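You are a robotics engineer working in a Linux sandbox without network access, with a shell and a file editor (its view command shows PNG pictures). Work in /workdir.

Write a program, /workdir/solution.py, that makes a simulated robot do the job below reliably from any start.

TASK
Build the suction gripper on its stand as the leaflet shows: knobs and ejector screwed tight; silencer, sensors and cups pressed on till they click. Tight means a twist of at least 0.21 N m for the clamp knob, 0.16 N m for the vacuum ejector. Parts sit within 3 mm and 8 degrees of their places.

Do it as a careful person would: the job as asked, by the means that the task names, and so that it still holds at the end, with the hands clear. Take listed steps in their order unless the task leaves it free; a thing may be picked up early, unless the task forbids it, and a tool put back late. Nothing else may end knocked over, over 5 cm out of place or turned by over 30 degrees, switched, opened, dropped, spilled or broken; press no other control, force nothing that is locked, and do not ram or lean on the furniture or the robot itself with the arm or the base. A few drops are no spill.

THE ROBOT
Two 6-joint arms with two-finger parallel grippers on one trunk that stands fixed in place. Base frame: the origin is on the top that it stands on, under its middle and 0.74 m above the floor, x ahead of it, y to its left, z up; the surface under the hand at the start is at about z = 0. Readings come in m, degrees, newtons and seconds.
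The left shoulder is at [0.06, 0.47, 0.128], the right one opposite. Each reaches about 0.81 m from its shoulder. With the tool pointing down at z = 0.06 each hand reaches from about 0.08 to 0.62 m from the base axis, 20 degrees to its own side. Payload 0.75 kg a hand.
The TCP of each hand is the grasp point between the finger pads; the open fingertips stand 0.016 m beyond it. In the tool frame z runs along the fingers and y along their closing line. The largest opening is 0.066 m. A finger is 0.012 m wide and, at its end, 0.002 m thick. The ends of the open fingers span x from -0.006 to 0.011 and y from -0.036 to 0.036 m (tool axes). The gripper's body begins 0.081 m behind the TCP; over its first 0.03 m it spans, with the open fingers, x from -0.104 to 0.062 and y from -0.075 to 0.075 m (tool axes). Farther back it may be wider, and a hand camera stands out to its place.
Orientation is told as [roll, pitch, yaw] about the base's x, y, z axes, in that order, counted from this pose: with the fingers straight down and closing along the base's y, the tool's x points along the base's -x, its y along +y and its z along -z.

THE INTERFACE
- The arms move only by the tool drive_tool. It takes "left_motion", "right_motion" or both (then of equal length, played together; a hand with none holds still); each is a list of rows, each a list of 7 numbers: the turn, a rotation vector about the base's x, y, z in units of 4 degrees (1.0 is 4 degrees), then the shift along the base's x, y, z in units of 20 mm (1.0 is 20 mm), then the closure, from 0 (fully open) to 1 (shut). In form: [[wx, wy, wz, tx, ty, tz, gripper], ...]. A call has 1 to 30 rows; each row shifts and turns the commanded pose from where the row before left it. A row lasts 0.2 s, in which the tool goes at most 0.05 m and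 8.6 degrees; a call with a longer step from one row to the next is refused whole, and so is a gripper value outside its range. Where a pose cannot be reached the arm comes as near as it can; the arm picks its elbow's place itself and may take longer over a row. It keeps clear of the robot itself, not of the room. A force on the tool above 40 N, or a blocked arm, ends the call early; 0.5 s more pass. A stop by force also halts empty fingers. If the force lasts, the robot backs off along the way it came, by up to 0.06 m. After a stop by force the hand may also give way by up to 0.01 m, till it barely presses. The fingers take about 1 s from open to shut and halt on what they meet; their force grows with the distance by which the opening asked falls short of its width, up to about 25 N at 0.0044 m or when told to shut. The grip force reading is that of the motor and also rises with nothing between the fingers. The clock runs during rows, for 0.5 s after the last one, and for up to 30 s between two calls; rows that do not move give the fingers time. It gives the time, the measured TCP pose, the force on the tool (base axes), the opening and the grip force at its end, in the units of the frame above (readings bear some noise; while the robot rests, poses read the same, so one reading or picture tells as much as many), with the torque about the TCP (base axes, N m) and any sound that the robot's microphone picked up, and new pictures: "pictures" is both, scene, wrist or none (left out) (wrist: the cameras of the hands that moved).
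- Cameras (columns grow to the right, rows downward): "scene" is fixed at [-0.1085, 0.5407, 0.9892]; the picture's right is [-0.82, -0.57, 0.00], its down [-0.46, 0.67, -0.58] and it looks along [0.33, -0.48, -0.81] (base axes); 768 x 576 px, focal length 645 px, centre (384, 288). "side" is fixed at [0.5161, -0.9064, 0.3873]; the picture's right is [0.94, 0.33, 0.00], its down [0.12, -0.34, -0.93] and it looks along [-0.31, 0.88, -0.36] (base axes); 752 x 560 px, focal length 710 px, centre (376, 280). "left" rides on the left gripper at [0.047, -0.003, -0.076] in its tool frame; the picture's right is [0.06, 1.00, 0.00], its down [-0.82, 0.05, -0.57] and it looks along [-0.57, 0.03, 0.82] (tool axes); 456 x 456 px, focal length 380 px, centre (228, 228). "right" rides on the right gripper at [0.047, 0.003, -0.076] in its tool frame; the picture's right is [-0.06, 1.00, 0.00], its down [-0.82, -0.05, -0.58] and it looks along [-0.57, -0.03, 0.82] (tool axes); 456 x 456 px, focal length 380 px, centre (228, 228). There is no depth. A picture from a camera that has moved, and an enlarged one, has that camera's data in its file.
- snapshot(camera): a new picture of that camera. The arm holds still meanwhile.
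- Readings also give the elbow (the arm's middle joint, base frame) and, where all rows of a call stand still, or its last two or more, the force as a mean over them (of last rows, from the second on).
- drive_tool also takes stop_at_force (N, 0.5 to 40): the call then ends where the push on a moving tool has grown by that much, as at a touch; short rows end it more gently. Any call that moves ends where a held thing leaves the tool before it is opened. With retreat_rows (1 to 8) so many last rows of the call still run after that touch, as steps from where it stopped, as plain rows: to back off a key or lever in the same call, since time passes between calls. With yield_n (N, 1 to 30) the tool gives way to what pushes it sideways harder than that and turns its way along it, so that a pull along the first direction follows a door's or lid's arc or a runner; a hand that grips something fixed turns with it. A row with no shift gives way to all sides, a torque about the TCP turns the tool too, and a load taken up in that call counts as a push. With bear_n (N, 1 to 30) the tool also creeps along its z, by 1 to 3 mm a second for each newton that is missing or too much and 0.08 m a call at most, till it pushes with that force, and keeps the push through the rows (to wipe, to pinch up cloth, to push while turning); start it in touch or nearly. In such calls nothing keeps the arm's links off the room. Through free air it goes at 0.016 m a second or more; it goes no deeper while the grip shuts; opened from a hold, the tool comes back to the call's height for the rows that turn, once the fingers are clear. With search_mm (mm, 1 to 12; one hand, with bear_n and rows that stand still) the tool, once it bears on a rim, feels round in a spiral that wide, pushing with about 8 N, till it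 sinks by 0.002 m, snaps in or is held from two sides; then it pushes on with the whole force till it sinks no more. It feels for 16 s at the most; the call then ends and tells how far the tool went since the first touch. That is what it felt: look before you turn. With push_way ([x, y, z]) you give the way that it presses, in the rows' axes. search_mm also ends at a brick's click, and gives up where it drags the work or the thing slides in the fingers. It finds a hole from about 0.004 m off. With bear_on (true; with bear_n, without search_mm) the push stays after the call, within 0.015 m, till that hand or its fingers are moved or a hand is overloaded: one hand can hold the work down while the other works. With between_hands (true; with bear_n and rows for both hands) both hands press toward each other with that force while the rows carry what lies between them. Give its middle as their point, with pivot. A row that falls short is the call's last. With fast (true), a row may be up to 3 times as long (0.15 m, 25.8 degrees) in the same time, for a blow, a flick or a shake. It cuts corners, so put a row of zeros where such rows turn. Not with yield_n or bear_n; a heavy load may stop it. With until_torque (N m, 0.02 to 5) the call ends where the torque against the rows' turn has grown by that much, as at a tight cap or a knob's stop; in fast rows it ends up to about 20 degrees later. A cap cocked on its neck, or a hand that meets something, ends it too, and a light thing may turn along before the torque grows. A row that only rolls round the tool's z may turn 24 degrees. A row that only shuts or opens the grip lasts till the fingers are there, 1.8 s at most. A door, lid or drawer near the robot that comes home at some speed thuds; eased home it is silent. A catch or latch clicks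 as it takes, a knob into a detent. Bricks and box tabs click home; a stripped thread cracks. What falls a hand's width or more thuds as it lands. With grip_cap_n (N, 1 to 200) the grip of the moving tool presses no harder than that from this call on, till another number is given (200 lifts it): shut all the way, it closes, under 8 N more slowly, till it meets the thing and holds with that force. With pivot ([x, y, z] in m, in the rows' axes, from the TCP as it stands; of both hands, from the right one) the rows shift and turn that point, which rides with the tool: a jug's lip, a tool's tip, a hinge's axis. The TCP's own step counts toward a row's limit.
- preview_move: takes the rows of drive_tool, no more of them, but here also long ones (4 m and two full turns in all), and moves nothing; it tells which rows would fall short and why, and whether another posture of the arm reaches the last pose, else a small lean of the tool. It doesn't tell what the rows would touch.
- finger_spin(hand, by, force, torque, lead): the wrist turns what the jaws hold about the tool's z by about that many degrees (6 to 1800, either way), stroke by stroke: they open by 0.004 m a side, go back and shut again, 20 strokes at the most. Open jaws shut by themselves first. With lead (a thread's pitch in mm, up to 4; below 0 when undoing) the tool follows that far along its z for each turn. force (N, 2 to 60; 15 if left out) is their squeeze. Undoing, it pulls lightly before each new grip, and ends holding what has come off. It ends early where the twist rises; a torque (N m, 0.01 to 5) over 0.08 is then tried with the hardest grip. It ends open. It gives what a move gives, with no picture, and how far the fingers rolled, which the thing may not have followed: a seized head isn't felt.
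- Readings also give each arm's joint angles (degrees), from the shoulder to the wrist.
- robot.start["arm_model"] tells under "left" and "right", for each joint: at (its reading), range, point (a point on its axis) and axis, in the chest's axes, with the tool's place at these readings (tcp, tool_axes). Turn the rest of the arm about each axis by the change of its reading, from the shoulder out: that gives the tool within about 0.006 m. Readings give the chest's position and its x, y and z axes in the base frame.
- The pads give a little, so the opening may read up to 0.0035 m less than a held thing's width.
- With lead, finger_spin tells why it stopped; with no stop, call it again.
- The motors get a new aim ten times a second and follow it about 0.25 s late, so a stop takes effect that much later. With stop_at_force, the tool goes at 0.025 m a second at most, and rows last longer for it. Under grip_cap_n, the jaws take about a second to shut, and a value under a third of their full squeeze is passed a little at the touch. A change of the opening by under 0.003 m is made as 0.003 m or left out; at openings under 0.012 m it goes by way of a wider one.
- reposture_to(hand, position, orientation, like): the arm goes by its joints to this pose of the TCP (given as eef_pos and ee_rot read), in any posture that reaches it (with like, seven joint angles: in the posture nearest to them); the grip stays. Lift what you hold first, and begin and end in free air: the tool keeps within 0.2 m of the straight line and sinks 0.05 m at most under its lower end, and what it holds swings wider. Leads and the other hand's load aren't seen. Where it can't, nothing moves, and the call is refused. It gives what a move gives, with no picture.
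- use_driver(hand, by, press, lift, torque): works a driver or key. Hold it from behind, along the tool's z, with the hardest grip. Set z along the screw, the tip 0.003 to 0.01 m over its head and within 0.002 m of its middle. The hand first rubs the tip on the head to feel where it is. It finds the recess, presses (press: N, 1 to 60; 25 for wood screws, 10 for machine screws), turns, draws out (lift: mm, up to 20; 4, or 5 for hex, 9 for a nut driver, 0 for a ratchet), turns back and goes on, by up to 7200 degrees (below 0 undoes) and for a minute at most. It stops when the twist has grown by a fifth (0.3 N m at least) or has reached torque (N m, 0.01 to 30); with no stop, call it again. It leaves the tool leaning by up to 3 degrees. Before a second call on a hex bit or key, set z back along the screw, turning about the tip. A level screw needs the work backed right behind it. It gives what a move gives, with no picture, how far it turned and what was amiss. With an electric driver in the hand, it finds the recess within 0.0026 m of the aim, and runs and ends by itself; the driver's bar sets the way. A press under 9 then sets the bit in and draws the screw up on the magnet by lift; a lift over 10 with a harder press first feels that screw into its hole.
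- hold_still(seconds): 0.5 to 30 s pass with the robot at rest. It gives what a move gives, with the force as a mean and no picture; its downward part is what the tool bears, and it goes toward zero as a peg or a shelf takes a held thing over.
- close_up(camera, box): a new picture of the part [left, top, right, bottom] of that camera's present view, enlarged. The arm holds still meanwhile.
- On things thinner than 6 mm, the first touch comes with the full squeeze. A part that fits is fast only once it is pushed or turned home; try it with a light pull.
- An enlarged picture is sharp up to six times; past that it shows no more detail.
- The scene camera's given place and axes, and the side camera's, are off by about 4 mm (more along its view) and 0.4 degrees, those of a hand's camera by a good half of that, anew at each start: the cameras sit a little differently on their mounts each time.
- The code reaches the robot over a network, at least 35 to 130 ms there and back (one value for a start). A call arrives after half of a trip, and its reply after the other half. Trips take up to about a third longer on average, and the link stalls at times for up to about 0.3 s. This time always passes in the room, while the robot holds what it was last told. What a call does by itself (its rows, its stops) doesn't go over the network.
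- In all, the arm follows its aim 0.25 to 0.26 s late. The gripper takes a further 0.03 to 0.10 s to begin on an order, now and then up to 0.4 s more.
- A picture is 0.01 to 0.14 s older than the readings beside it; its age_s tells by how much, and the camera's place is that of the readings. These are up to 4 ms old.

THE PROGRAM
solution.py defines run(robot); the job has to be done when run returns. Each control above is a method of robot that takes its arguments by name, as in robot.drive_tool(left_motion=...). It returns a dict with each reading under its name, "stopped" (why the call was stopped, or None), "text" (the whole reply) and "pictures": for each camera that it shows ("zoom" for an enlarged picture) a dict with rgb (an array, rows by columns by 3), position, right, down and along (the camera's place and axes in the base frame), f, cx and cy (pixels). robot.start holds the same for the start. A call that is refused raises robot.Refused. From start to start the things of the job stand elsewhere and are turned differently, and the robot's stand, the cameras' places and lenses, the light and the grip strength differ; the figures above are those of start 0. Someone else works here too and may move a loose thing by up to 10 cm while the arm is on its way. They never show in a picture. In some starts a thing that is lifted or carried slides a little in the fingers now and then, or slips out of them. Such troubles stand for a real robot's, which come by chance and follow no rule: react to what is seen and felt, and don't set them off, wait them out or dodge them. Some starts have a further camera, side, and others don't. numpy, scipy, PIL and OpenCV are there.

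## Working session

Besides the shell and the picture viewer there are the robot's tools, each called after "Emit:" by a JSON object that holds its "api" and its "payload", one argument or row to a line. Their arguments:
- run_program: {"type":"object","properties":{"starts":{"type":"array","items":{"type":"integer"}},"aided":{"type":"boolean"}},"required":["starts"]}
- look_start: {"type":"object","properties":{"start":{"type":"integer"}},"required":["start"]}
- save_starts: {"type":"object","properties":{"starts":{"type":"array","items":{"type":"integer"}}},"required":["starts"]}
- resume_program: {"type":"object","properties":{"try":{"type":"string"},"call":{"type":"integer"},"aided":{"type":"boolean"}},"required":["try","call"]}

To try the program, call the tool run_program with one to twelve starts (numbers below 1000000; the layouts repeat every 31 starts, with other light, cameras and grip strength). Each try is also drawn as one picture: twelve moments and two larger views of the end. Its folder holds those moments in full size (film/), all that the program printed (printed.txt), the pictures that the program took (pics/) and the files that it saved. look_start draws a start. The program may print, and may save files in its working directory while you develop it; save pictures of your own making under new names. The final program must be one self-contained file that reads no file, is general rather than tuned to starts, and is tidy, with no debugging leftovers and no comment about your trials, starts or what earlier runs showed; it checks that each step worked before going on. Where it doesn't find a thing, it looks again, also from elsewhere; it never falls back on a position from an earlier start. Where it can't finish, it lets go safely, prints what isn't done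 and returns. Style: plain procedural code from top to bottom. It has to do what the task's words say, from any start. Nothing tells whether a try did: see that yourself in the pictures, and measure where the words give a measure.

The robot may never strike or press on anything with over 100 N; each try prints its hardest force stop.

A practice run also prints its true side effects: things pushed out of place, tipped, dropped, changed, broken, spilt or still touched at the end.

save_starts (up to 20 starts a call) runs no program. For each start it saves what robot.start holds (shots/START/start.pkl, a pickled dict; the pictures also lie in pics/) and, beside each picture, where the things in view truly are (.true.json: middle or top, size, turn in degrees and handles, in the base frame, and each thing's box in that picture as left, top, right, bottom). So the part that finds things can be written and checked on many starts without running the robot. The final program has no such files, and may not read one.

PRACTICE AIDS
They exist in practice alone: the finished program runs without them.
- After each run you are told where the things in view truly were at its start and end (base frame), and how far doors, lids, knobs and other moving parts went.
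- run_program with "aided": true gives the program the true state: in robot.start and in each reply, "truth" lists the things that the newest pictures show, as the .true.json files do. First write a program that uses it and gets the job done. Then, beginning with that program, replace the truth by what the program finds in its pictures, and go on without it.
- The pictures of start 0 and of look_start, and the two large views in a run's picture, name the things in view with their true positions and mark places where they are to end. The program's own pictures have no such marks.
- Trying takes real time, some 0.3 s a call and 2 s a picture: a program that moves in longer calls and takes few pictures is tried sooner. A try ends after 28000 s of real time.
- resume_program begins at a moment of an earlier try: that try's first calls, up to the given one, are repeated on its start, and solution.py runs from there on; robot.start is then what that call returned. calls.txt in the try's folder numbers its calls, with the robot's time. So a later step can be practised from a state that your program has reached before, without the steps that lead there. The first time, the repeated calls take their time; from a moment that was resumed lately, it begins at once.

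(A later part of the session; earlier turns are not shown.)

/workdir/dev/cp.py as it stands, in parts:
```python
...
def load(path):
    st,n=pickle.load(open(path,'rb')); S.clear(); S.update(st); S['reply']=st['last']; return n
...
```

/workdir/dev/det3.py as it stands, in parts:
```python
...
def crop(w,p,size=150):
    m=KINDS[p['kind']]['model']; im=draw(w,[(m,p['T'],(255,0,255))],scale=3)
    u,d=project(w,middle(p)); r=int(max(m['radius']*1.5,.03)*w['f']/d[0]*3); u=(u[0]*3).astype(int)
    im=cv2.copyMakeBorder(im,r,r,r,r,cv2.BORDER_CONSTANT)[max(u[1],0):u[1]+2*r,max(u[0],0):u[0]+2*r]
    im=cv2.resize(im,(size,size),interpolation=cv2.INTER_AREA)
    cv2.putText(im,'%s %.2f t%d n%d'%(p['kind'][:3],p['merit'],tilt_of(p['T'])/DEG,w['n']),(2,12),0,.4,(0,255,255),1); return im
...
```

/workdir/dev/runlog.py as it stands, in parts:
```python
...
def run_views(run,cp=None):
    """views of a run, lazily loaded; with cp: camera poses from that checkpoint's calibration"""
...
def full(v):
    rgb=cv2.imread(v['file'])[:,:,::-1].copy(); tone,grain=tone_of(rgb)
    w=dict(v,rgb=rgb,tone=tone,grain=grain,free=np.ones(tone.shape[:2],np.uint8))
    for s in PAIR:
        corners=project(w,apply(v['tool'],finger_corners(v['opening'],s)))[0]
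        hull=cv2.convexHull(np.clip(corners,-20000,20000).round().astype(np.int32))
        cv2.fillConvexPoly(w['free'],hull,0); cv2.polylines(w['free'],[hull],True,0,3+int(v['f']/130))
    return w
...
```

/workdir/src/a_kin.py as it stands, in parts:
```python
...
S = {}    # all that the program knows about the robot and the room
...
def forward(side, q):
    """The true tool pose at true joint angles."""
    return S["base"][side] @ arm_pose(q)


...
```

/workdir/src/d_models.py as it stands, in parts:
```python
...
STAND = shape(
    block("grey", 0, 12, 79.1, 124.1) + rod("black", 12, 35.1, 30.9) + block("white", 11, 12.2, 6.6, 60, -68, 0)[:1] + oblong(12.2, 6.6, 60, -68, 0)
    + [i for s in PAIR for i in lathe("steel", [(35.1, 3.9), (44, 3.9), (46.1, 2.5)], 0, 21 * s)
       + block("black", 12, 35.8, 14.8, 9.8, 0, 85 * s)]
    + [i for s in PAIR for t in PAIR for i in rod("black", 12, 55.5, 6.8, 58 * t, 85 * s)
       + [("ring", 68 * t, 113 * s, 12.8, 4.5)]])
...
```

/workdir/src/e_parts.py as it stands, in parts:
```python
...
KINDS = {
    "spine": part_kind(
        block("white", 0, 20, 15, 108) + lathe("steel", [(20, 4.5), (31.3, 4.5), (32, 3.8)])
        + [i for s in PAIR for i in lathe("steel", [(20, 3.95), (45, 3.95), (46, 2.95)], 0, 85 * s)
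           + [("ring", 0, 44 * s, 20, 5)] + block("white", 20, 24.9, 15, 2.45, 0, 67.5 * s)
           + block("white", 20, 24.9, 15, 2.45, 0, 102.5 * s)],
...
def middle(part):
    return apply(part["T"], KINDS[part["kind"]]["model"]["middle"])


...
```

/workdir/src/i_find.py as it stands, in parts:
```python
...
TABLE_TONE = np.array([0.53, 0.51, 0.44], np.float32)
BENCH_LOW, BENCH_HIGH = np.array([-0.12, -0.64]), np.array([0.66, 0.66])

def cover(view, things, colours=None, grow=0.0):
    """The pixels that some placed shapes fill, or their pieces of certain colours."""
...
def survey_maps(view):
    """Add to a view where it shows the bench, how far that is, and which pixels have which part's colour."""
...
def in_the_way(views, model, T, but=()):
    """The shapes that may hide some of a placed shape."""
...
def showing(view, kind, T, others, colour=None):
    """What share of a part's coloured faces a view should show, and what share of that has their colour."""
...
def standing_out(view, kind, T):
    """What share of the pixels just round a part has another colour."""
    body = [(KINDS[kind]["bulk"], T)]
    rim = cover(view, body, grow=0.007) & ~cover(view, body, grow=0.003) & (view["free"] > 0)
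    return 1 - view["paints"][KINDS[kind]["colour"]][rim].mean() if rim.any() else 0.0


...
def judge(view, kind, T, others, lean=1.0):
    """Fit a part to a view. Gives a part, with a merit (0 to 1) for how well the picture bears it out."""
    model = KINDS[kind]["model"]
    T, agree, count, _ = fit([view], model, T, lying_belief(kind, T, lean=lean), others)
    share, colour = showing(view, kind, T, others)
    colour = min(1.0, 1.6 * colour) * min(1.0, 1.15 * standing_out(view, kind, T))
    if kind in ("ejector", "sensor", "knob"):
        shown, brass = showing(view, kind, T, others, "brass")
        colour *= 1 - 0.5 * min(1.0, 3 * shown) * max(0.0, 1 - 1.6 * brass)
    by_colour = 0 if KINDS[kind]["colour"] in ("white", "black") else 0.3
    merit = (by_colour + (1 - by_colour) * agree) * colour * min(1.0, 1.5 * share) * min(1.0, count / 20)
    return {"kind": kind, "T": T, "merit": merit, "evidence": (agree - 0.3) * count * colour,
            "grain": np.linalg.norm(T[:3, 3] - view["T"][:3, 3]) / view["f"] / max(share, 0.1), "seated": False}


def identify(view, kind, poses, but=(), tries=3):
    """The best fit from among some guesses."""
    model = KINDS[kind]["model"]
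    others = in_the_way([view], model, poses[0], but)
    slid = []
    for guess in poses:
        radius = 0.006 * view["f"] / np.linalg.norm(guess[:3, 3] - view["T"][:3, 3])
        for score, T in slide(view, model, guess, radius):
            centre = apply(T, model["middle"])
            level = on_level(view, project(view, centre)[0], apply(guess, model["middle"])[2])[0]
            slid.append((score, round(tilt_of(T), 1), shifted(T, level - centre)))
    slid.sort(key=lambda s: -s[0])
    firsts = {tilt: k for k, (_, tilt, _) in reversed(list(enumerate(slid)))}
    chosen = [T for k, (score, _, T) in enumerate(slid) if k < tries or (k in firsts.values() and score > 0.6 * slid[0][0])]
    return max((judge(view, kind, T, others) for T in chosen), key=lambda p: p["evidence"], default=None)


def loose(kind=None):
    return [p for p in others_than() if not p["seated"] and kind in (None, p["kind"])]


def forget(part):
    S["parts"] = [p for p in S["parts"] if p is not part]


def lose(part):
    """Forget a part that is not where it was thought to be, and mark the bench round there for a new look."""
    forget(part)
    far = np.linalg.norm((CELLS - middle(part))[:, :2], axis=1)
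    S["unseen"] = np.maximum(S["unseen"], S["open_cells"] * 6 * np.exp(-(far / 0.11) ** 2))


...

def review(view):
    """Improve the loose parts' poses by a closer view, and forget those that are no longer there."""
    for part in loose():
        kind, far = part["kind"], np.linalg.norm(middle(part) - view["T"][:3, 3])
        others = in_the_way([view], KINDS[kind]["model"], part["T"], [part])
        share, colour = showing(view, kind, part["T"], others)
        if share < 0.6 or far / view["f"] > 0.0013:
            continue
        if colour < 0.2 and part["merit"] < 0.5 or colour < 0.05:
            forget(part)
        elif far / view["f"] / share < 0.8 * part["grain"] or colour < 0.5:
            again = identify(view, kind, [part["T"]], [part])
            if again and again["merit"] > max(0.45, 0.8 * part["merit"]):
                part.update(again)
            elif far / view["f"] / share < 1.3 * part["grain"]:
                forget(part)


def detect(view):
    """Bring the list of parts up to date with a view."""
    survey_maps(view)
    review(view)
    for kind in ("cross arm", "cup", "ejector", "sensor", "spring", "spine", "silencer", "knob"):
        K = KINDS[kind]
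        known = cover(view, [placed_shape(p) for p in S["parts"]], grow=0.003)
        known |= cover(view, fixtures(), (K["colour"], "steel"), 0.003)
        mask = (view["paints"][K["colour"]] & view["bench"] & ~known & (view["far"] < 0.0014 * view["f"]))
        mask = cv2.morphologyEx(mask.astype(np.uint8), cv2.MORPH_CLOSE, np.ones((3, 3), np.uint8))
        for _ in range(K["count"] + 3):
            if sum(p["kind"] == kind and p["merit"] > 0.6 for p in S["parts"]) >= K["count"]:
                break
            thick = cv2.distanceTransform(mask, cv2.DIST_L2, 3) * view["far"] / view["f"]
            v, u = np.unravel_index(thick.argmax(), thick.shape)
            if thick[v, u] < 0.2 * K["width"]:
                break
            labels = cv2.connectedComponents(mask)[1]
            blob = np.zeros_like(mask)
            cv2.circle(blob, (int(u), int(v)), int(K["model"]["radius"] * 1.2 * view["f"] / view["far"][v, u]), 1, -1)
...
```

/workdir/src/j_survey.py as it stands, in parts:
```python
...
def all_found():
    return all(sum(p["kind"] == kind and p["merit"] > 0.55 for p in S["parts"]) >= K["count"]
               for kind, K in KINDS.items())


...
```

```bash
cd /workdir && cat > tmp/t.py <<'E'
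import pickle,numpy as np
R=[r for i in (0,1) for r in pickle.load(open('tmp/feat%d.pkl'%i,'rb'))]
SIL={0:(402,-273),15:(374,-334),2:(215,-224),24:(372,-230),27:(158,112),3:(501,-328),11:(446,-18),4:(299,174),1:(345,16)}
for r in R:
    if r['kind']=='silencer': r['true']=r['tilt_ok']=np.hypot(*(r['c'][:2]*1000-SIL[int(r['run'].split('start')[1])]))<14
for kind in ('spine','cross arm','knob','ejector','silencer','sensor','spring','cup'):
    for lab,f in (('ok',lambda r:r['tilt_ok']),('badtilt',lambda r:r['true'] and not r['tilt_ok']),('ghost',lambda r:not r['true'] and r['merit']>.15)):
        X=[r for r in R if r['kind']==kind and f(r)]
        if X: print('%-9s %-7s n=%3d'%(kind,lab,len(X)),' '.join('%s %s'%(k,np.percentile([r[k] if k!='brass' else r[k][1] for r in X],[5,25,50,75,95]).round(2 if k!='count' else 0).tolist()) for k in ('agree','colour','out','merit')).replace(', ',' '))
print()
for r in R:
    if r['kind'] in('knob','silencer','spine') and (not r['true'] and r['merit']>.33 or r['true'] and r['merit']<.4 and r['share']>.6): print(r['run'][5:],r['n'],r['kind'],r['true'],r['tilt_ok'],(r['c']*1000).round(),'t%d ag %.2f n %d sh %.2f col %.2f out %.2f br %.2f/%.2f m %.2f mmpx %.2f'%(r['tilt'],r['agree'],r['count'],r['share'],r['colour'],r['out'],*r['brass'],r['merit'],r['mmpx']))
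E
python3 tmp/t.py
```

```text
spine     ok      n= 26 agree [0.77 0.82 0.86 0.88 0.91] colour [0.53 0.69 0.95 1.0 1.0] out [1.0 1.0 1.0 1.0 1.0] merit [0.46 0.69 0.82 0.87 0.91]
spine     ghost   n= 31 agree [0.25 0.28 0.34 0.42 0.59] colour [0.44 0.57 0.69 0.85 0.95] out [0.74 0.91 0.94 0.99 1.0] merit [0.17 0.2 0.22 0.28 0.39]
cross arm ok      n= 51 agree [0.44 0.82 0.86 0.89 0.92] colour [0.65 0.83 0.91 1.0 1.0] out [0.86 1.0 1.0 1.0 1.0] merit [0.55 0.86 0.9 0.92 0.94]
cross arm ghost   n=  4 agree [0.41 0.43 0.45 0.47 0.51] colour [0.44 0.55 0.63 0.71 0.81] out [0.83 0.84 0.89 0.95 0.99] merit [0.36 0.37 0.49 0.62 0.65]
knob      ok      n= 61 agree [0.49 0.77 0.79 0.8 0.85] colour [0.2 0.71 1.0 1.0 1.0] out [0.78 0.86 0.96 1.0 1.0] merit [0.27 0.48 0.75 0.78 0.81]
knob      badtilt n= 20 agree [0.41 0.5 0.57 0.69 0.71] colour [0.36 0.79 0.89 1.0 1.0] out [0.75 0.9 0.95 0.98 1.0] merit [0.15 0.32 0.54 0.66 0.69]
knob      ghost   n= 37 agree [0.32 0.37 0.39 0.44 0.67] colour [0.46 0.71 0.79 1.0 1.0] out [0.55 0.79 0.83 0.89 0.98] merit [0.16 0.19 0.22 0.29 0.41]
ejector   ok      n= 25 agree [0.67 0.71 0.75 0.8 0.84] colour [0.79 0.89 0.93 1.0 1.0] out [1.0 1.0 1.0 1.0 1.0] merit [0.42 0.67 0.79 0.84 0.87]
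silencer  ok      n= 73 agree [0.57 0.65 0.71 0.77 0.84] colour [0.26 0.38 0.47 0.57 0.92] out [0.86 1.0 1.0 1.0 1.0] merit [0.24 0.4 0.51 0.6 0.71]
silencer  ghost   n=194 agree [0.21 0.27 0.32 0.4 0.53] colour [0.34 0.55 0.79 0.94 1.0] out [0.47 0.62 0.72 0.82 0.96] merit [0.15 0.18 0.22 0.27 0.39]
sensor    ok      n= 55 agree [0.54 0.61 0.7 0.75 0.85] colour [0.45 0.68 0.86 0.93 1.0] out [1.0 1.0 1.0 1.0 1.0] merit [0.4 0.51 0.68 0.8 0.88]
spring    ok      n= 86 agree [0.7 0.89 0.91 0.94 0.97] colour [0.65 0.88 0.96 1.0 1.0] out [1.0 1.0 1.0 1.0 1.0] merit [0.38 0.86 0.93 0.95 0.97]
spring    badtilt n=  4 agree [0.42 0.56 0.66 0.7 0.73] colour [0.48 0.67 0.75 0.77 0.81] out [1.0 1.0 1.0 1.0 1.0] merit [0.14 0.15 0.36 0.63 0.78]
spring    ghost   n=  1 agree [0.61 0.61 0.61 0.61 0.61] colour [0.42 0.42 0.42 0.42 0.42] out [1.0 1.0 1.0 1.0 1.0] merit [0.49 0.49 0.49 0.49 0.49]
cup       ok      n= 80 agree [0.75 0.83 0.88 0.92 0.99] colour [1.0 1.0 1.0 1.0 1.0] out [1.0 1.0 1.0 1.0 1.0] merit [0.8 0.87 0.91 0.95 0.99]
cup       badtilt n=  3 agree [0.56 0.59 0.63 0.66 0.69] colour [1.0 1.0 1.0 1.0 1.0] out [1.0 1.0 1.0 1.0 1.0] merit [0.3 0.31 0.31 0.32 0.32]
cup       ghost   n=  9 agree [0.17 0.19 0.27 0.31 0.38] colour [0.54 0.81 0.87 0.92 1.0] out [0.32 0.32 0.54 0.82 0.98] merit [0.17 0.2 0.27 0.31 0.51]

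007_start0 4 knob False False [266. 328.  15.] t89 ag 0.42 n 110 sh 1.00 col 0.73 out 0.88 br 0.00/0.00 m 0.42 mmpx 1.33
007_start0 15 silencer True True [ 402. -274.    8.] t90 ag 0.79 n 30 sh 1.00 col 0.31 out 1.00 br 0.00/0.00 m 0.39 mmpx 1.12
007_start0 30 silencer False False [ 405. -289.    9.] t90 ag 0.53 n 16 sh 0.80 col 0.69 out 1.00 br 0.00/0.00 m 0.41 mmpx 1.30
007_start0 40 silencer False False [190. 126.  21.] t89 ag 0.50 n 37 sh 1.00 col 0.56 out 1.00 br 0.00/0.00 m 0.45 mmpx 0.94
007_start2 8 knob False False [303. 379.  15.] t89 ag 0.41 n 104 sh 1.00 col 0.71 out 0.79 br 0.00/0.00 m 0.38 mmpx 1.45
007_start2 9 silencer False False [309. 108.  21.] t89 ag 0.32 n 20 sh 0.58 col 0.73 out 0.92 br 0.00/0.00 m 0.40 mmpx 0.79
007_start2 9 silencer False False [344. 441.   9.] t89 ag 0.49 n 33 sh 1.00 col 0.56 out 0.80 br 0.00/0.00 m 0.40 mmpx 1.58
007_start2 9 silencer False False [372. 446.   9.] t90 ag 0.42 n 26 sh 1.00 col 0.75 out 0.79 br 0.00/0.00 m 0.36 mmpx 1.60
007_start2 9 silencer False False [402. 455.   8.] t90 ag 0.43 n 21 sh 0.93 col 0.81 out 0.82 br 0.00/0.00 m 0.40 mmpx 1.63
007_start2 9 knob False False [306. 380.  15.] t90 ag 0.38 n 107 sh 1.00 col 0.79 out 0.80 br 0.00/0.00 m 0.35 mmpx 1.42
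007_start2 12 knob False False [ 328. -122.   12.] t53 ag 0.69 n 51 sh 0.80 col 1.00 out 0.85 br 1.00/0.14 m 0.41 mmpx 1.06
007_start2 35 knob True False [330. 323.  12.] t54 ag 0.42 n 114 sh 1.00 col 1.00 out 0.94 br 1.00/0.00 m 0.21 mmpx 0.85
007_start2 40 silencer False False [203. 122.  21.] t89 ag 0.40 n 32 sh 1.00 col 0.52 out 0.96 br 0.00/0.00 m 0.34 mmpx 0.96
007_start27 4 silencer True True [159. 112.   9.] t89 ag 0.57 n 39 sh 0.84 col 0.35 out 1.00 br 0.00/0.00 m 0.31 mmpx 0.81
007_start27 5 silencer False False [278. 354.   9.] t90 ag 0.46 n 32 sh 1.00 col 0.86 out 0.81 br 0.00/0.00 m 0.44 mmpx 1.16
007_start27 24 knob True False [376. 218.  12.] t54 ag 0.41 n 113 sh 1.00 col 1.00 out 0.76 br 0.00/0.00 m 0.36 mmpx 0.81
007_start27 38 knob True True [375. 215.  10.] t0 ag 0.90 n 110 sh 1.00 col 0.20 out 0.83 br 0.00/0.00 m 0.27 mmpx 0.79
007_start27 40 silencer True True [158. 111.   9.] t89 ag 0.73 n 37 sh 1.00 col 0.24 out 1.00 br 0.00/0.00 m 0.27 mmpx 0.96
008_start4 4 silencer False False [231. 216.  21.] t90 ag 0.30 n 24 sh 1.00 col 0.56 out 0.77 br 0.00/0.00 m 0.44 mmpx 0.95
008_start4 7 spine False False [138. 129.  23.] t0 ag 0.57 n 173 sh 0.45 col 0.86 out 0.94 br 0.00/0.00 m 0.38 mmpx 0.78
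008_start4 25 silencer True True [299. 173.  21.] t89 ag 0.50 n 46 sh 1.00 col 0.50 out 1.00 br 0.00/0.00 m 0.40 mmpx 0.59
008_start4 30 knob True True [341. 536.  10.] t0 ag 0.79 n 109 sh 1.00 col 0.14 out 0.99 br 0.00/0.00 m 0.17 mmpx 0.87
008_start4 42 knob True True [342. 535.  10.] t0 ag 0.85 n 115 sh 1.00 col 0.14 out 1.00 br 0.00/0.00 m 0.18 mmpx 0.79
012_start2 12 knob False False [ 328. -122.   12.] t53 ag 0.67 n 54 sh 0.81 col 1.00 out 0.82 br 1.00/0.14 m 0.39 mmpx 1.06
012_start2 21 silencer True True [ 215. -223.   23.] t90 ag 0.84 n 35 sh 1.00 col 0.28 out 0.98 br 0.00/0.00 m 0.37 mmpx 1.06
012_start2 34 knob True False [330. 323.  12.] t53 ag 0.41 n 112 sh 1.00 col 1.00 out 0.92 br 1.00/0.00 m 0.21 mmpx 0.86
012_start4 4 spine False False [133.  83.  23.] t0 ag 0.65 n 111 sh 0.35 col 0.95 out 1.00 br 0.00/0.00 m 0.34 mmpx 0.76
012_start4 16 silencer False False [342.  -2.  21.] t89 ag 0.40 n 38 sh 1.00 col 0.64 out 0.91 br 0.00/0.00 m 0.39 mmpx 0.90
012_start4 27 silencer True True [298. 174.  21.] t89 ag 0.70 n 54 sh 1.00 col 0.33 out 0.83 br 0.00/0.00 m 0.35 mmpx 0.59
012_start4 32 knob True True [341. 536.  11.] t0 ag 0.76 n 110 sh 1.00 col 0.14 out 0.98 br 0.00/0.00 m 0.17 mmpx 0.88
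012_start4 33 silencer False False [198. 234.  24.] t0 ag 0.49 n 21 sh 0.53 col 0.81 out 0.99 br 0.00/0.00 m 0.39 mmpx 0.93
007_start15 4 silencer False False [332. 316.   9.] t89 ag 0.61 n 37 sh 1.00 col 0.69 out 0.78 br 0.00/0.00 m 0.54 mmpx 1.21
007_start15 4 knob False False [330. 286.  15.] t89 ag 0.34 n 109 sh 1.00 col 0.83 out 0.87 br 0.00/0.00 m 0.34 mmpx 1.13
007_start15 15 silencer True True [ 374. -335.    9.] t89 ag 0.63 n 26 sh 0.92 col 0.15 out 1.00 br 0.00/0.00 m 0.15 mmpx 1.04
007_start15 34 knob True True [296. 446.  10.] t0 ag 0.85 n 109 sh 1.00 col 0.25 out 1.00 br 0.00/0.00 m 0.34 mmpx 0.87
007_start24 4 silencer False False [279. 165.  21.] t89 ag 0.26 n 25 sh 1.00 col 0.89 out 0.82 br 0.00/0.00 m 0.36 mmpx 0.92
007_start24 27 knob True True [379. 228.  10.] t0 ag 0.80 n 117 sh 1.00 col 0.71 out 0.82 br 1.00/0.00 m 0.38 mmpx 0.84
007_start24 43 knob True True [488. 317.  10.] t0 ag 0.83 n 107 sh 1.00 col 0.22 out 0.89 br 0.00/0.00 m 0.28 mmpx 0.89
007_start24 44 knob True False [381. 235.  12.] t53 ag 0.50 n 116 sh 1.00 col 0.17 out 0.76 br 0.00/0.00 m 0.12 mmpx 0.84
007_start24 44 knob True True [379. 219.  10.] t0 ag 0.40 n 113 sh 1.00 col 0.75 out 0.91 br 0.00/0.00 m 0.39 mmpx 0.84
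007_start3 14 silencer True True [ 501. -330.    9.] t90 ag 0.79 n 36 sh 1.00 col 0.24 out 1.00 br 0.00/0.00 m 0.30 mmpx 0.96
007_start3 44 knob True True [465. 169.  10.] t0 ag 0.83 n 106 sh 1.00 col 0.21 out 0.99 br 0.00/0.00 m 0.28 mmpx 0.88
008_start11 7 silencer True True [449. -16.   8.] t89 ag 0.83 n 43 sh 1.00 col 0.29 out 1.00 br 0.00/0.00 m 0.39 mmpx 0.72
008_start11 10 silencer False False [387. -58.  21.] t89 ag 0.42 n 42 sh 1.00 col 0.69 out 0.70 br 0.00/0.00 m 0.33 mmpx 1.00
008_start11 11 knob False False [252. -60.  15.] t90 ag 0.39 n 77 sh 0.81 col 0.81 out 0.82 br 0.00/0.00 m 0.37 mmpx 0.91
012_start1 6 silencer True True [344.  17.  20.] t89 ag 0.76 n 55 sh 1.00 col 0.29 out 1.00 br 0.00/0.00 m 0.36 mmpx 0.59
012_start1 7 silencer True True [341.  15.  20.] t89 ag 0.40 n 57 sh 1.00 col 0.28 out 1.00 br 0.00/0.00 m 0.18 mmpx 0.58
012_start1 7 silencer True True [344.  16.  21.] t89 ag 0.61 n 51 sh 0.94 col 0.33 out 1.00 br 0.00/0.00 m 0.32 mmpx 0.59
012_start1 9 silencer True True [343.  17.  21.] t89 ag 0.77 n 53 sh 1.00 col 0.31 out 1.00 br 0.00/0.00 m 0.38 mmpx 0.72
012_start1 9 silencer False False [ 99. 249.   9.] t90 ag 0.54 n 28 sh 1.00 col 0.75 out 0.75 br 0.00/0.00 m 0.45 mmpx 1.39
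012_start1 9 knob False False [137. 257.  15.] t89 ag 0.53 n 109 sh 1.00 col 0.46 out 0.90 br 0.00/0.00 m 0.39 mmpx 1.36
012_start1 22 knob True True [252. 128.  10.] t0 ag 0.77 n 94 sh 1.00 col 0.29 out 0.98 br 0.00/0.00 m 0.36 mmpx 0.93
012_start1 22 silencer True True [343.  17.  20.] t89 ag 0.69 n 37 sh 1.00 col 0.33 out 1.00 br 0.00/0.00 m 0.37 mmpx 0.95
012_start1 22 spine False False [ 78. 138.  23.] t0 ag 0.42 n 248 sh 0.81 col 0.63 out 0.94 br 0.00/0.00 m 0.42 mmpx 0.92
012_start1 22 knob True False [255. 129.  12.] t53 ag 0.56 n 104 sh 1.00 col 0.38 out 0.99 br 0.00/0.00 m 0.34 mmpx 0.93
012_start1 28 silencer True True [343.  17.  20.] t90 ag 0.70 n 51 sh 1.00 col 0.35 out 1.00 br 0.00/0.00 m 0.38 mmpx 0.62
012_start1 29 silencer True True [345.  16.  21.] t89 ag 0.65 n 64 sh 1.00 col 0.38 out 1.00 br 0.00/0.00 m 0.39 mmpx 0.58
012_start1 30 knob False False [ 435. -358.   12.] t54 ag 0.43 n 76 sh 0.83 col 0.60 out 0.98 br 0.00/0.00 m 0.41 mmpx 1.38
012_start1 35 knob True False [301. 255.  12.] t53 ag 0.56 n 115 sh 1.00 col 0.92 out 0.98 br 1.00/0.00 m 0.28 mmpx 0.88
012_start1 37 silencer False False [126. 247.   9.] t90 ag 0.66 n 42 sh 1.00 col 0.72 out 0.55 br 0.00/0.00 m 0.42 mmpx 1.09
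012_start1 41 spine False False [ 77. 135.  23.] t0 ag 0.41 n 431 sh 1.00 col 0.74 out 0.94 br 0.00/0.00 m 0.40 mmpx 0.77
012_start3 4 silencer False False [289. 165.  21.] t89 ag 0.37 n 18 sh 0.59 col 0.47 out 0.86 br 0.00/0.00 m 0.36 mmpx 0.88
012_start3 15 silencer True True [ 501. -330.    9.] t90 ag 0.76 n 36 sh 1.00 col 0.24 out 1.00 br 0.00/0.00 m 0.29 mmpx 0.96
```

```bash
cd /workdir && python3 - <<'E'
def sub(path,a,b):
    s=open(path).read(); assert s.count(a)==1,(path,a,s.count(a)); open(path,'w').write(s.replace(a,b))
sub('src/i_find.py','''    colour = min(1.0, 1.6 * colour) * min(1.0, 1.15 * standing_out(view, kind, T))
''','''    plain = KINDS[kind]["colour"] in ("white", "black")
    colour = min(1.0, {"knob": 7, "silencer": 4}.get(kind, 2) * colour)
    colour *= np.clip((standing_out(view, kind, T) - 0.4) / (0.55 if kind == "silencer" else 0.4), 0, 1)
''')
sub('src/i_find.py','''max(0.0, 1 - 1.6 * brass)
    by_colour = 0 if KINDS[kind]["colour"] in ("white", "black") else 0.3
    merit = (by_colour + (1 - by_colour) * agree) * colour * min(1.0, 1.5 * share) * min(1.0, count / 20)
    return {"kind": kind, "T": T, "merit": merit, "evidence": (agree - 0.3) * count * colour,
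''','''max(0.0, 1 - 3 * brass)
    merit = (1.3 * agree - 0.2 if plain else 0.3 + 0.7 * agree) * colour * min(1.0, 1.5 * share) * min(1.0, count / 24)
    return {"kind": kind, "T": T, "merit": merit, "evidence": (agree - 0.3) * count * colour,
''')
sub('src/i_find.py','''        radius = 0.006 * view["f"]''','''        radius = (0.011 if kind == "knob" else 0.006) * view["f"]''')
s=open('src/i_find.py').read()
a=s.index('def review'); b=s.index('def detect')
s=s[:a]+'''def review(view):
    """Improve the loose parts' poses by a closer view, and drop those that are no longer there."""
    for part in loose():
        kind, grain = part["kind"], np.linalg.norm(middle(part) - view["T"][:3, 3]) / view["f"]
        others = in_the_way([view], KINDS[kind]["model"], part["T"], [part])
        share, colour = showing(view, kind, part["T"], others)
        if share < 0.6 or grain > 0.0013 or grain / share > 0.8 * part["grain"] and colour > 0.5 and part["merit"] > SURE:
            continue
        again = identify(view, kind, [part["T"]], [part])
        merit = again["merit"] if again else 0
        if merit > max(0.45, (0.8 if grain / share < part["grain"] else 1.1) * part["merit"]):
            part.update(again)
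        elif part["merit"] < SURE and merit < 0.3:
            forget(part)
        elif merit < 0.1 or merit < 0.3 and grain / share < part["grain"]:
            lose(part)


'''+s[b:]
s=s.replace('''BENCH_LOW, BENCH_HIGH''','''SURE = 0.55    # the merit from which on a part counts as found
BENCH_LOW, BENCH_HIGH''',1)
s=s.replace('p["merit"] > 0.6 for p','p["merit"] > SURE + 0.1 for p')
open('src/i_find.py','w').write(s)
sub('src/j_survey.py','p["merit"] > 0.55','p["merit"] > SURE')
E
(python3 dev/det4.py 0 007 008 012 & python3 dev/det4.py 1 007 008 012; wait) 2>&1 | sort; sed -i "s/r\['merit'\]>.33 or/r['merit']>.38 or/" tmp/t.py; python3 tmp/t.py
```

```text
runs/007_start0 EXTRA silencer [ 402 -274    8] t90 m0.83 | low: [('sensor', 0.6)]
runs/007_start15 EXTRA silencer [ 373 -334    9] t89 m0.66 | low: []
runs/007_start2 EXTRA silencer [ 215 -223   23] t90 m0.81 | low: []
runs/007_start24 BAD ejector [ 9 -6  0] t89/90 dy-177 m0.76; EXTRA silencer [ 373 -228   22] t89 m0.83 | low: []
runs/007_start27 EXTRA silencer [159 112   8] t90 m0.90 | low: []
runs/007_start3 EXTRA silencer [ 501 -330    9] t89 m0.74 | low: []
runs/008_start0 EXTRA silencer [ 402 -273    9] t90 m0.59; EXTRA silencer [ 194 -100   21] t89 m0.59 | low: [('silencer', 0.59), ('silencer', 0.59)]
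runs/008_start11 EXTRA silencer [449 -16   8] t89 m0.88 | low: []
runs/008_start4 BAD cross arm [  1 -12   1] t0/0 dy0 m0.50; EXTRA cross arm [354 452  26] t0 m0.65; EXTRA silencer [299 173  20] t89 m0.65; MISSING clamp knob [0.3417, 0.5362, 0.01] t0 | low: [('cross arm', 0.5)]
runs/012_start1 EXTRA silencer [343  17  20] t89 m0.64 | low: []
runs/012_start2 EXTRA silencer [ 215 -223   23] t90 m0.89 | low: []
runs/012_start3 EXTRA silencer [ 501 -330    9] t90 m0.76 | low: []
runs/012_start4 BAD cross arm [ 1 -9  1] t0/0 dy0 m0.56; EXTRA cross arm [353 453  26] t0 m0.70; EXTRA silencer [298 175  21] t89 m0.88 | low: [('cross arm', 0.56), ('sensor', 0.56)]
spine     ok      n= 25 agree [0.74 0.82 0.86 0.87 0.91] colour [0.53 0.69 0.96 1.0 1.0] out [1.0 1.0 1.0 1.0 1.0] merit [0.51 0.73 0.87 0.93 0.98]
spine     ghost   n= 12 agree [0.33 0.34 0.39 0.47 0.63] colour [0.52 0.57 0.79 0.89 0.95] out [0.72 0.91 0.96 1.0 1.0] merit [0.15 0.18 0.2 0.29 0.34]
cross arm ok      n= 53 agree [0.36 0.81 0.86 0.89 0.92] colour [0.72 0.83 0.92 1.0 1.0] out [0.82 1.0 1.0 1.0 1.0] merit [0.5 0.86 0.9 0.92 0.94]
cross arm ghost   n=  5 agree [0.16 0.4 0.44 0.45 0.5] colour [0.4 0.42 0.6 0.67 0.8] out [0.83 0.85 0.93 0.93 0.98] merit [0.31 0.38 0.49 0.61 0.65]
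knob      ok      n= 61 agree [0.76 0.78 0.79 0.81 0.85] colour [0.17 0.38 1.0 1.0 1.0] out [0.65 0.84 0.93 0.99 1.0] merit [0.44 0.78 0.82 0.85 0.88]
knob      badtilt n=  7 agree [0.43 0.49 0.52 0.68 0.7] colour [0.85 0.88 1.0 1.0 1.0] out [0.73 0.81 0.86 0.92 0.97] merit [0.23 0.38 0.47 0.63 0.69]
knob      ghost   n= 14 agree [0.39 0.4 0.42 0.48 0.53] colour [0.24 0.42 0.54 0.83 1.0] out [0.63 0.82 0.85 0.87 0.94] merit [0.15 0.17 0.23 0.29 0.34]
ejector   ok      n= 31 agree [0.66 0.69 0.72 0.82 0.88] colour [0.79 0.89 0.93 1.0 1.0] out [1.0 1.0 1.0 1.0 1.0] merit [0.39 0.45 0.79 0.82 0.86]
silencer  ok      n= 73 agree [0.56 0.65 0.72 0.79 0.84] colour [0.18 0.35 0.47 0.5 0.96] out [0.85 1.0 1.0 1.0 1.0] merit [0.29 0.6 0.69 0.79 0.89]
silencer  ghost   n= 51 agree [0.29 0.35 0.42 0.5 0.59] colour [0.2 0.3 0.46 0.74 0.95] out [0.69 0.79 0.86 0.92 0.99] merit [0.16 0.18 0.24 0.35 0.45]
sensor    ok      n= 56 agree [0.51 0.61 0.69 0.75 0.85] colour [0.38 0.66 0.8 0.93 1.0] out [1.0 1.0 1.0 1.0 1.0] merit [0.49 0.68 0.76 0.81 0.9]
spring    ok      n= 87 agree [0.69 0.88 0.91 0.94 0.97] colour [0.62 0.86 0.96 1.0 1.0] out [1.0 1.0 1.0 1.0 1.0] merit [0.31 0.85 0.93 0.95 0.97]
spring    badtilt n=  7 agree [0.41 0.52 0.62 0.66 0.72] colour [0.25 0.59 0.75 0.85 0.96] out [0.9 1.0 1.0 1.0 1.0] merit [0.13 0.19 0.57 0.68 0.79]
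cup       ok      n= 80 agree [0.75 0.83 0.88 0.92 0.99] colour [1.0 1.0 1.0 1.0 1.0] out [1.0 1.0 1.0 1.0 1.0] merit [0.8 0.87 0.91 0.95 0.99]
cup       badtilt n=  2 agree [0.63 0.64 0.66 0.68 0.69] colour [1.0 1.0 1.0 1.0 1.0] out [1.0 1.0 1.0 1.0 1.0] merit [0.25 0.27 0.28 0.3 0.31]
cup       ghost   n=  6 agree [0.17 0.2 0.28 0.34 0.5] colour [0.48 0.79 0.82 0.9 0.98] out [0.6 0.79 0.89 0.99 1.0] merit [0.2 0.32 0.35 0.46 0.53]

007_start27 6 silencer False False [245. 194.  20.] t90 ag 0.65 n 24 sh 0.75 col 0.25 out 0.98 br 0.00/0.00 m 0.63 mmpx 0.75
007_start27 24 knob True False [376. 218.  12.] t54 ag 0.41 n 113 sh 1.00 col 1.00 out 0.76 br 0.00/0.00 m 0.30 mmpx 0.81
008_start0 23 silencer False False [ 194. -100.   21.] t89 ag 0.63 n 31 sh 0.82 col 0.29 out 0.92 br 0.00/0.00 m 0.59 mmpx 0.77
008_start0 24 silencer False False [ 203. -100.   21.] t89 ag 0.59 n 43 sh 1.00 col 0.28 out 0.82 br 0.00/0.00 m 0.43 mmpx 0.98
008_start0 42 silencer False False [201.  62.  21.] t90 ag 0.59 n 23 sh 0.85 col 0.94 out 0.77 br 0.00/0.00 m 0.40 mmpx 0.98
008_start4 42 knob True True [342. 535.  11.] t0 ag 0.91 n 113 sh 1.00 col 0.00 out 1.00 br 0.00/0.00 m 0.00 mmpx 0.79
012_start2 4 knob True True [356. 174.  10.] t0 ag 0.80 n 110 sh 1.00 col 0.46 out 0.76 br 1.00/0.00 m 0.38 mmpx 1.06
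007_start15 4 silencer False False [328. 315.   9.] t90 ag 0.55 n 36 sh 1.00 col 0.83 out 0.87 br 0.00/0.00 m 0.45 mmpx 1.20
007_start15 15 silencer True True [ 374. -335.    9.] t89 ag 0.63 n 26 sh 0.92 col 0.15 out 1.00 br 0.00/0.00 m 0.35 mmpx 1.04
007_start24 12 silencer True True [ 372. -227.   23.] t90 ag 0.76 n 20 sh 0.81 col 0.03 out 0.57 br 0.00/0.00 m 0.03 mmpx 1.06
007_start24 28 silencer False False [365. 161.  20.] t90 ag 0.53 n 25 sh 0.81 col 0.38 out 0.92 br 0.00/0.00 m 0.46 mmpx 0.67
007_start3 4 silencer False False [288. 165.  21.] t89 ag 0.40 n 19 sh 0.61 col 0.32 out 0.89 br 0.00/0.00 m 0.40 mmpx 0.89
008_start11 35 knob True False [442. 325.  12.] t53 ag 0.46 n 112 sh 1.00 col 1.00 out 0.85 br 1.00/0.00 m 0.20 mmpx 0.90
012_start1 7 silencer True True [340.  16.  21.] t89 ag 0.37 n 50 sh 1.00 col 0.17 out 1.00 br 0.00/0.00 m 0.19 mmpx 0.58
012_start1 17 silencer True True [345.  17.  20.] t90 ag 0.66 n 19 sh 0.62 col 0.19 out 1.00 br 0.00/0.00 m 0.37 mmpx 0.92
012_start3 4 silencer False False [289. 165.  21.] t89 ag 0.37 n 18 sh 0.59 col 0.47 out 0.86 br 0.00/0.00 m 0.38 mmpx 0.88
```

```bash
cd /workdir && cat > tmp/t2.py <<'E'
import sys; sys.path.insert(0,'dev')
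from det3 import *
R=[r for i in (0,1) for r in pickle.load(open('tmp/feat%d.pkl'%i,'rb'))]
want=[('007_start27',6,'silencer'),('008_start0',23,'silencer'),('008_start4',42,'knob'),('007_start24',12,'silencer'),('007_start27',24,'knob'),('007_start24',None,'ejector'),('012_start4',None,'cross arm')]
ims=[]
for run,n,kind in want:
    run='runs/'+run; cp=min(glob.glob(run+'/cp_*'),key=lambda f:int(f.split('cp_')[1][:-4])); st,last=pickle.load(open(cp,'rb')); S.clear(); S.update(st); V={v['n']:v for v in run_views(run) if v['f']<500}
    for r in [r for r in R if r['run']==run and r['kind']==kind and (n is None or r['n']==n and (r['merit']>.29 or r['true']))][:7]:
        v=V[r['n']]; v['tool']=forward(v['side'],v['q']+S['offsets'][v['side']]); v['T']=v['tool']@S['mount'][v['side']]
        ims.append(crop(full(v),dict(kind=kind,T=r['T'],merit=r['merit']),230))
ims+=[0*ims[0]]*(-len(ims)%7); cv2.imwrite('tmp/a.png',np.vstack([np.hstack(ims[i:i+7]) for i in range(0,len(ims),7)]))
E
python3 tmp/t2.py
```

```text
(no output)
```

View /workdir/tmp/a.png

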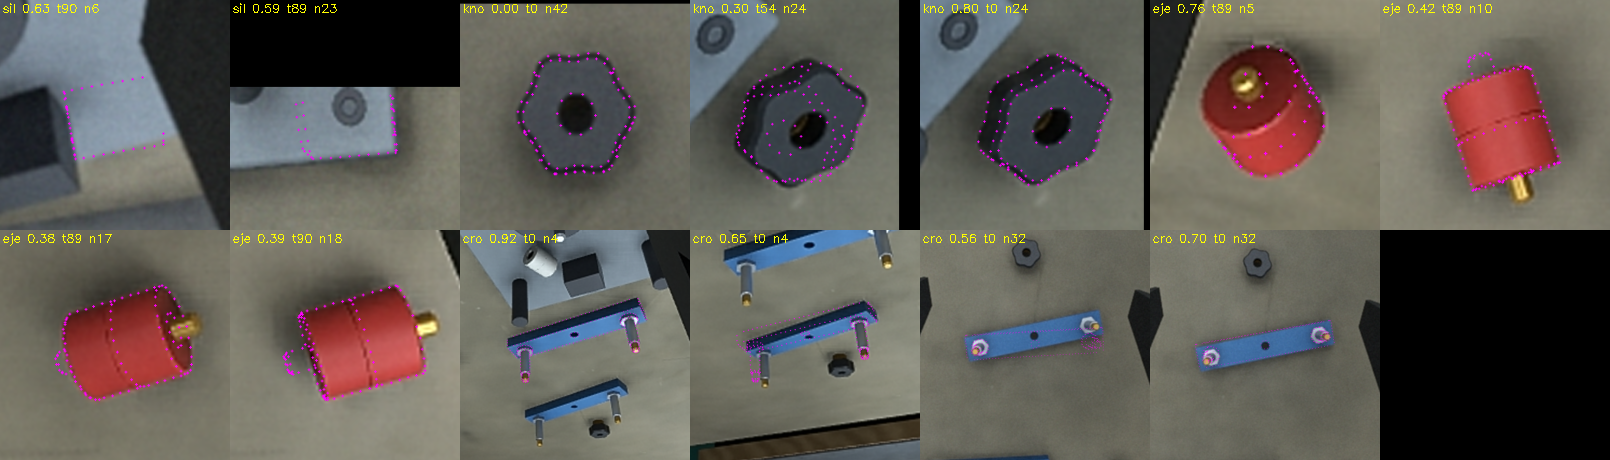

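```bash
cd /workdir && cat > tmp/t3.py <<'E'
import sys; sys.path.insert(0,'dev')
from det3 import *
R=[r for i in (0,1) for r in pickle.load(open('tmp/feat%d.pkl'%i,'rb'))]
out={}
for run in sorted({r['run'] for r in R}):
    cp=min(glob.glob(run+'/cp_*'),key=lambda f:int(f.split('cp_')[1][:-4])); st,last=pickle.load(open(cp,'rb')); S.clear(); S.update(st); V={v['n']:v for v in run_views(run) if v['f']<500}
    for r in R:
        if r['run']!=run or r['kind'] not in('silencer','spine','knob') or r['agree']<.7 or r['share']<.9: continue
        v=V[r['n']]; v['tool']=forward(v['side'],v['q']+S['offsets'][v['side']]); v['T']=v['tool']@S['mount'][v['side']]; w=full(v); survey_maps(w); K=KINDS[r['kind']]
        m=cv2.erode((cover(w,[(K['bulk'],r['T'])],(K['colour'],))&(w['free']>0)).astype(np.uint8),np.ones((3,3)))>0
        b=S['balance'].get(v['side'],1); rgb=w['rgb'][m]/255*b; o=np.argsort(rgb.sum(1)); n=len(o)
        if n>20: out.setdefault(r['kind'],[]).append([rgb[o[int(n*a):int(n*a)+n//8+1]].mean(0) for a in (.2,.5,.8)])
        m=cover(w,[(STAND,S['stand'])],('grey',))&~cover(w,[(STAND,S['stand'])],('black','white','steel'),.004)&w['bench']
        if m.sum()>3000:
            rgb=w['rgb'][m]/255*b; o=np.argsort(rgb.sum(1)); n=len(o); out.setdefault('plate',[]).append([rgb[o[int(n*a):int(n*a)+n//8+1]].mean(0) for a in (.2,.5,.8)])
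for k,X in out.items():
    X=np.array(X); print(k,len(X))
    for j in range(3): print('   r',np.percentile(X[:,j,0],[3,25,50,75,97]).round(2),'b/r',np.percentile(X[:,j,2]/X[:,j,0],[3,25,50,75,97]).round(2))
E
python3 tmp/t3.py
```

```text
knob 55
   r [0.07 0.1  0.14 0.23 0.3 ] b/r [0.85 0.91 0.95 0.97 1.05]
   r [0.18 0.22 0.28 0.33 0.37] b/r [1.   1.05 1.07 1.08 1.1 ]
   r [0.23 0.25 0.31 0.37 0.4 ] b/r [1.   1.05 1.06 1.07 1.1 ]
plate 84
   r [0.27 0.39 0.44 0.46 0.5 ] b/r [1.03 1.14 1.16 1.17 1.31]
   r [0.41 0.47 0.49 0.51 0.57] b/r [1.12 1.14 1.16 1.17 1.17]
   r [0.45 0.51 0.53 0.54 0.6 ] b/r [1.11 1.14 1.15 1.16 1.17]
spine 18
   r [0.31 0.37 0.63 0.73 0.75] b/r [0.99 1.03 1.09 1.09 1.1 ]
   r [0.38 0.67 0.77 0.81 0.9 ] b/r [1.05 1.07 1.09 1.09 1.11]
   r [0.73 0.77 0.83 0.88 0.96] b/r [1.03 1.06 1.08 1.09 1.1 ]
silencer 36
   r [0.3  0.46 0.55 0.69 0.79] b/r [0.91 0.95 0.99 1.01 1.02]
   r [0.61 0.73 0.83 0.89 0.95] b/r [0.96 0.99 1.   1.01 1.02]
   r [0.77 0.88 0.93 0.96 1.06] b/r [0.94 0.98 1.01 1.02 1.03]
```

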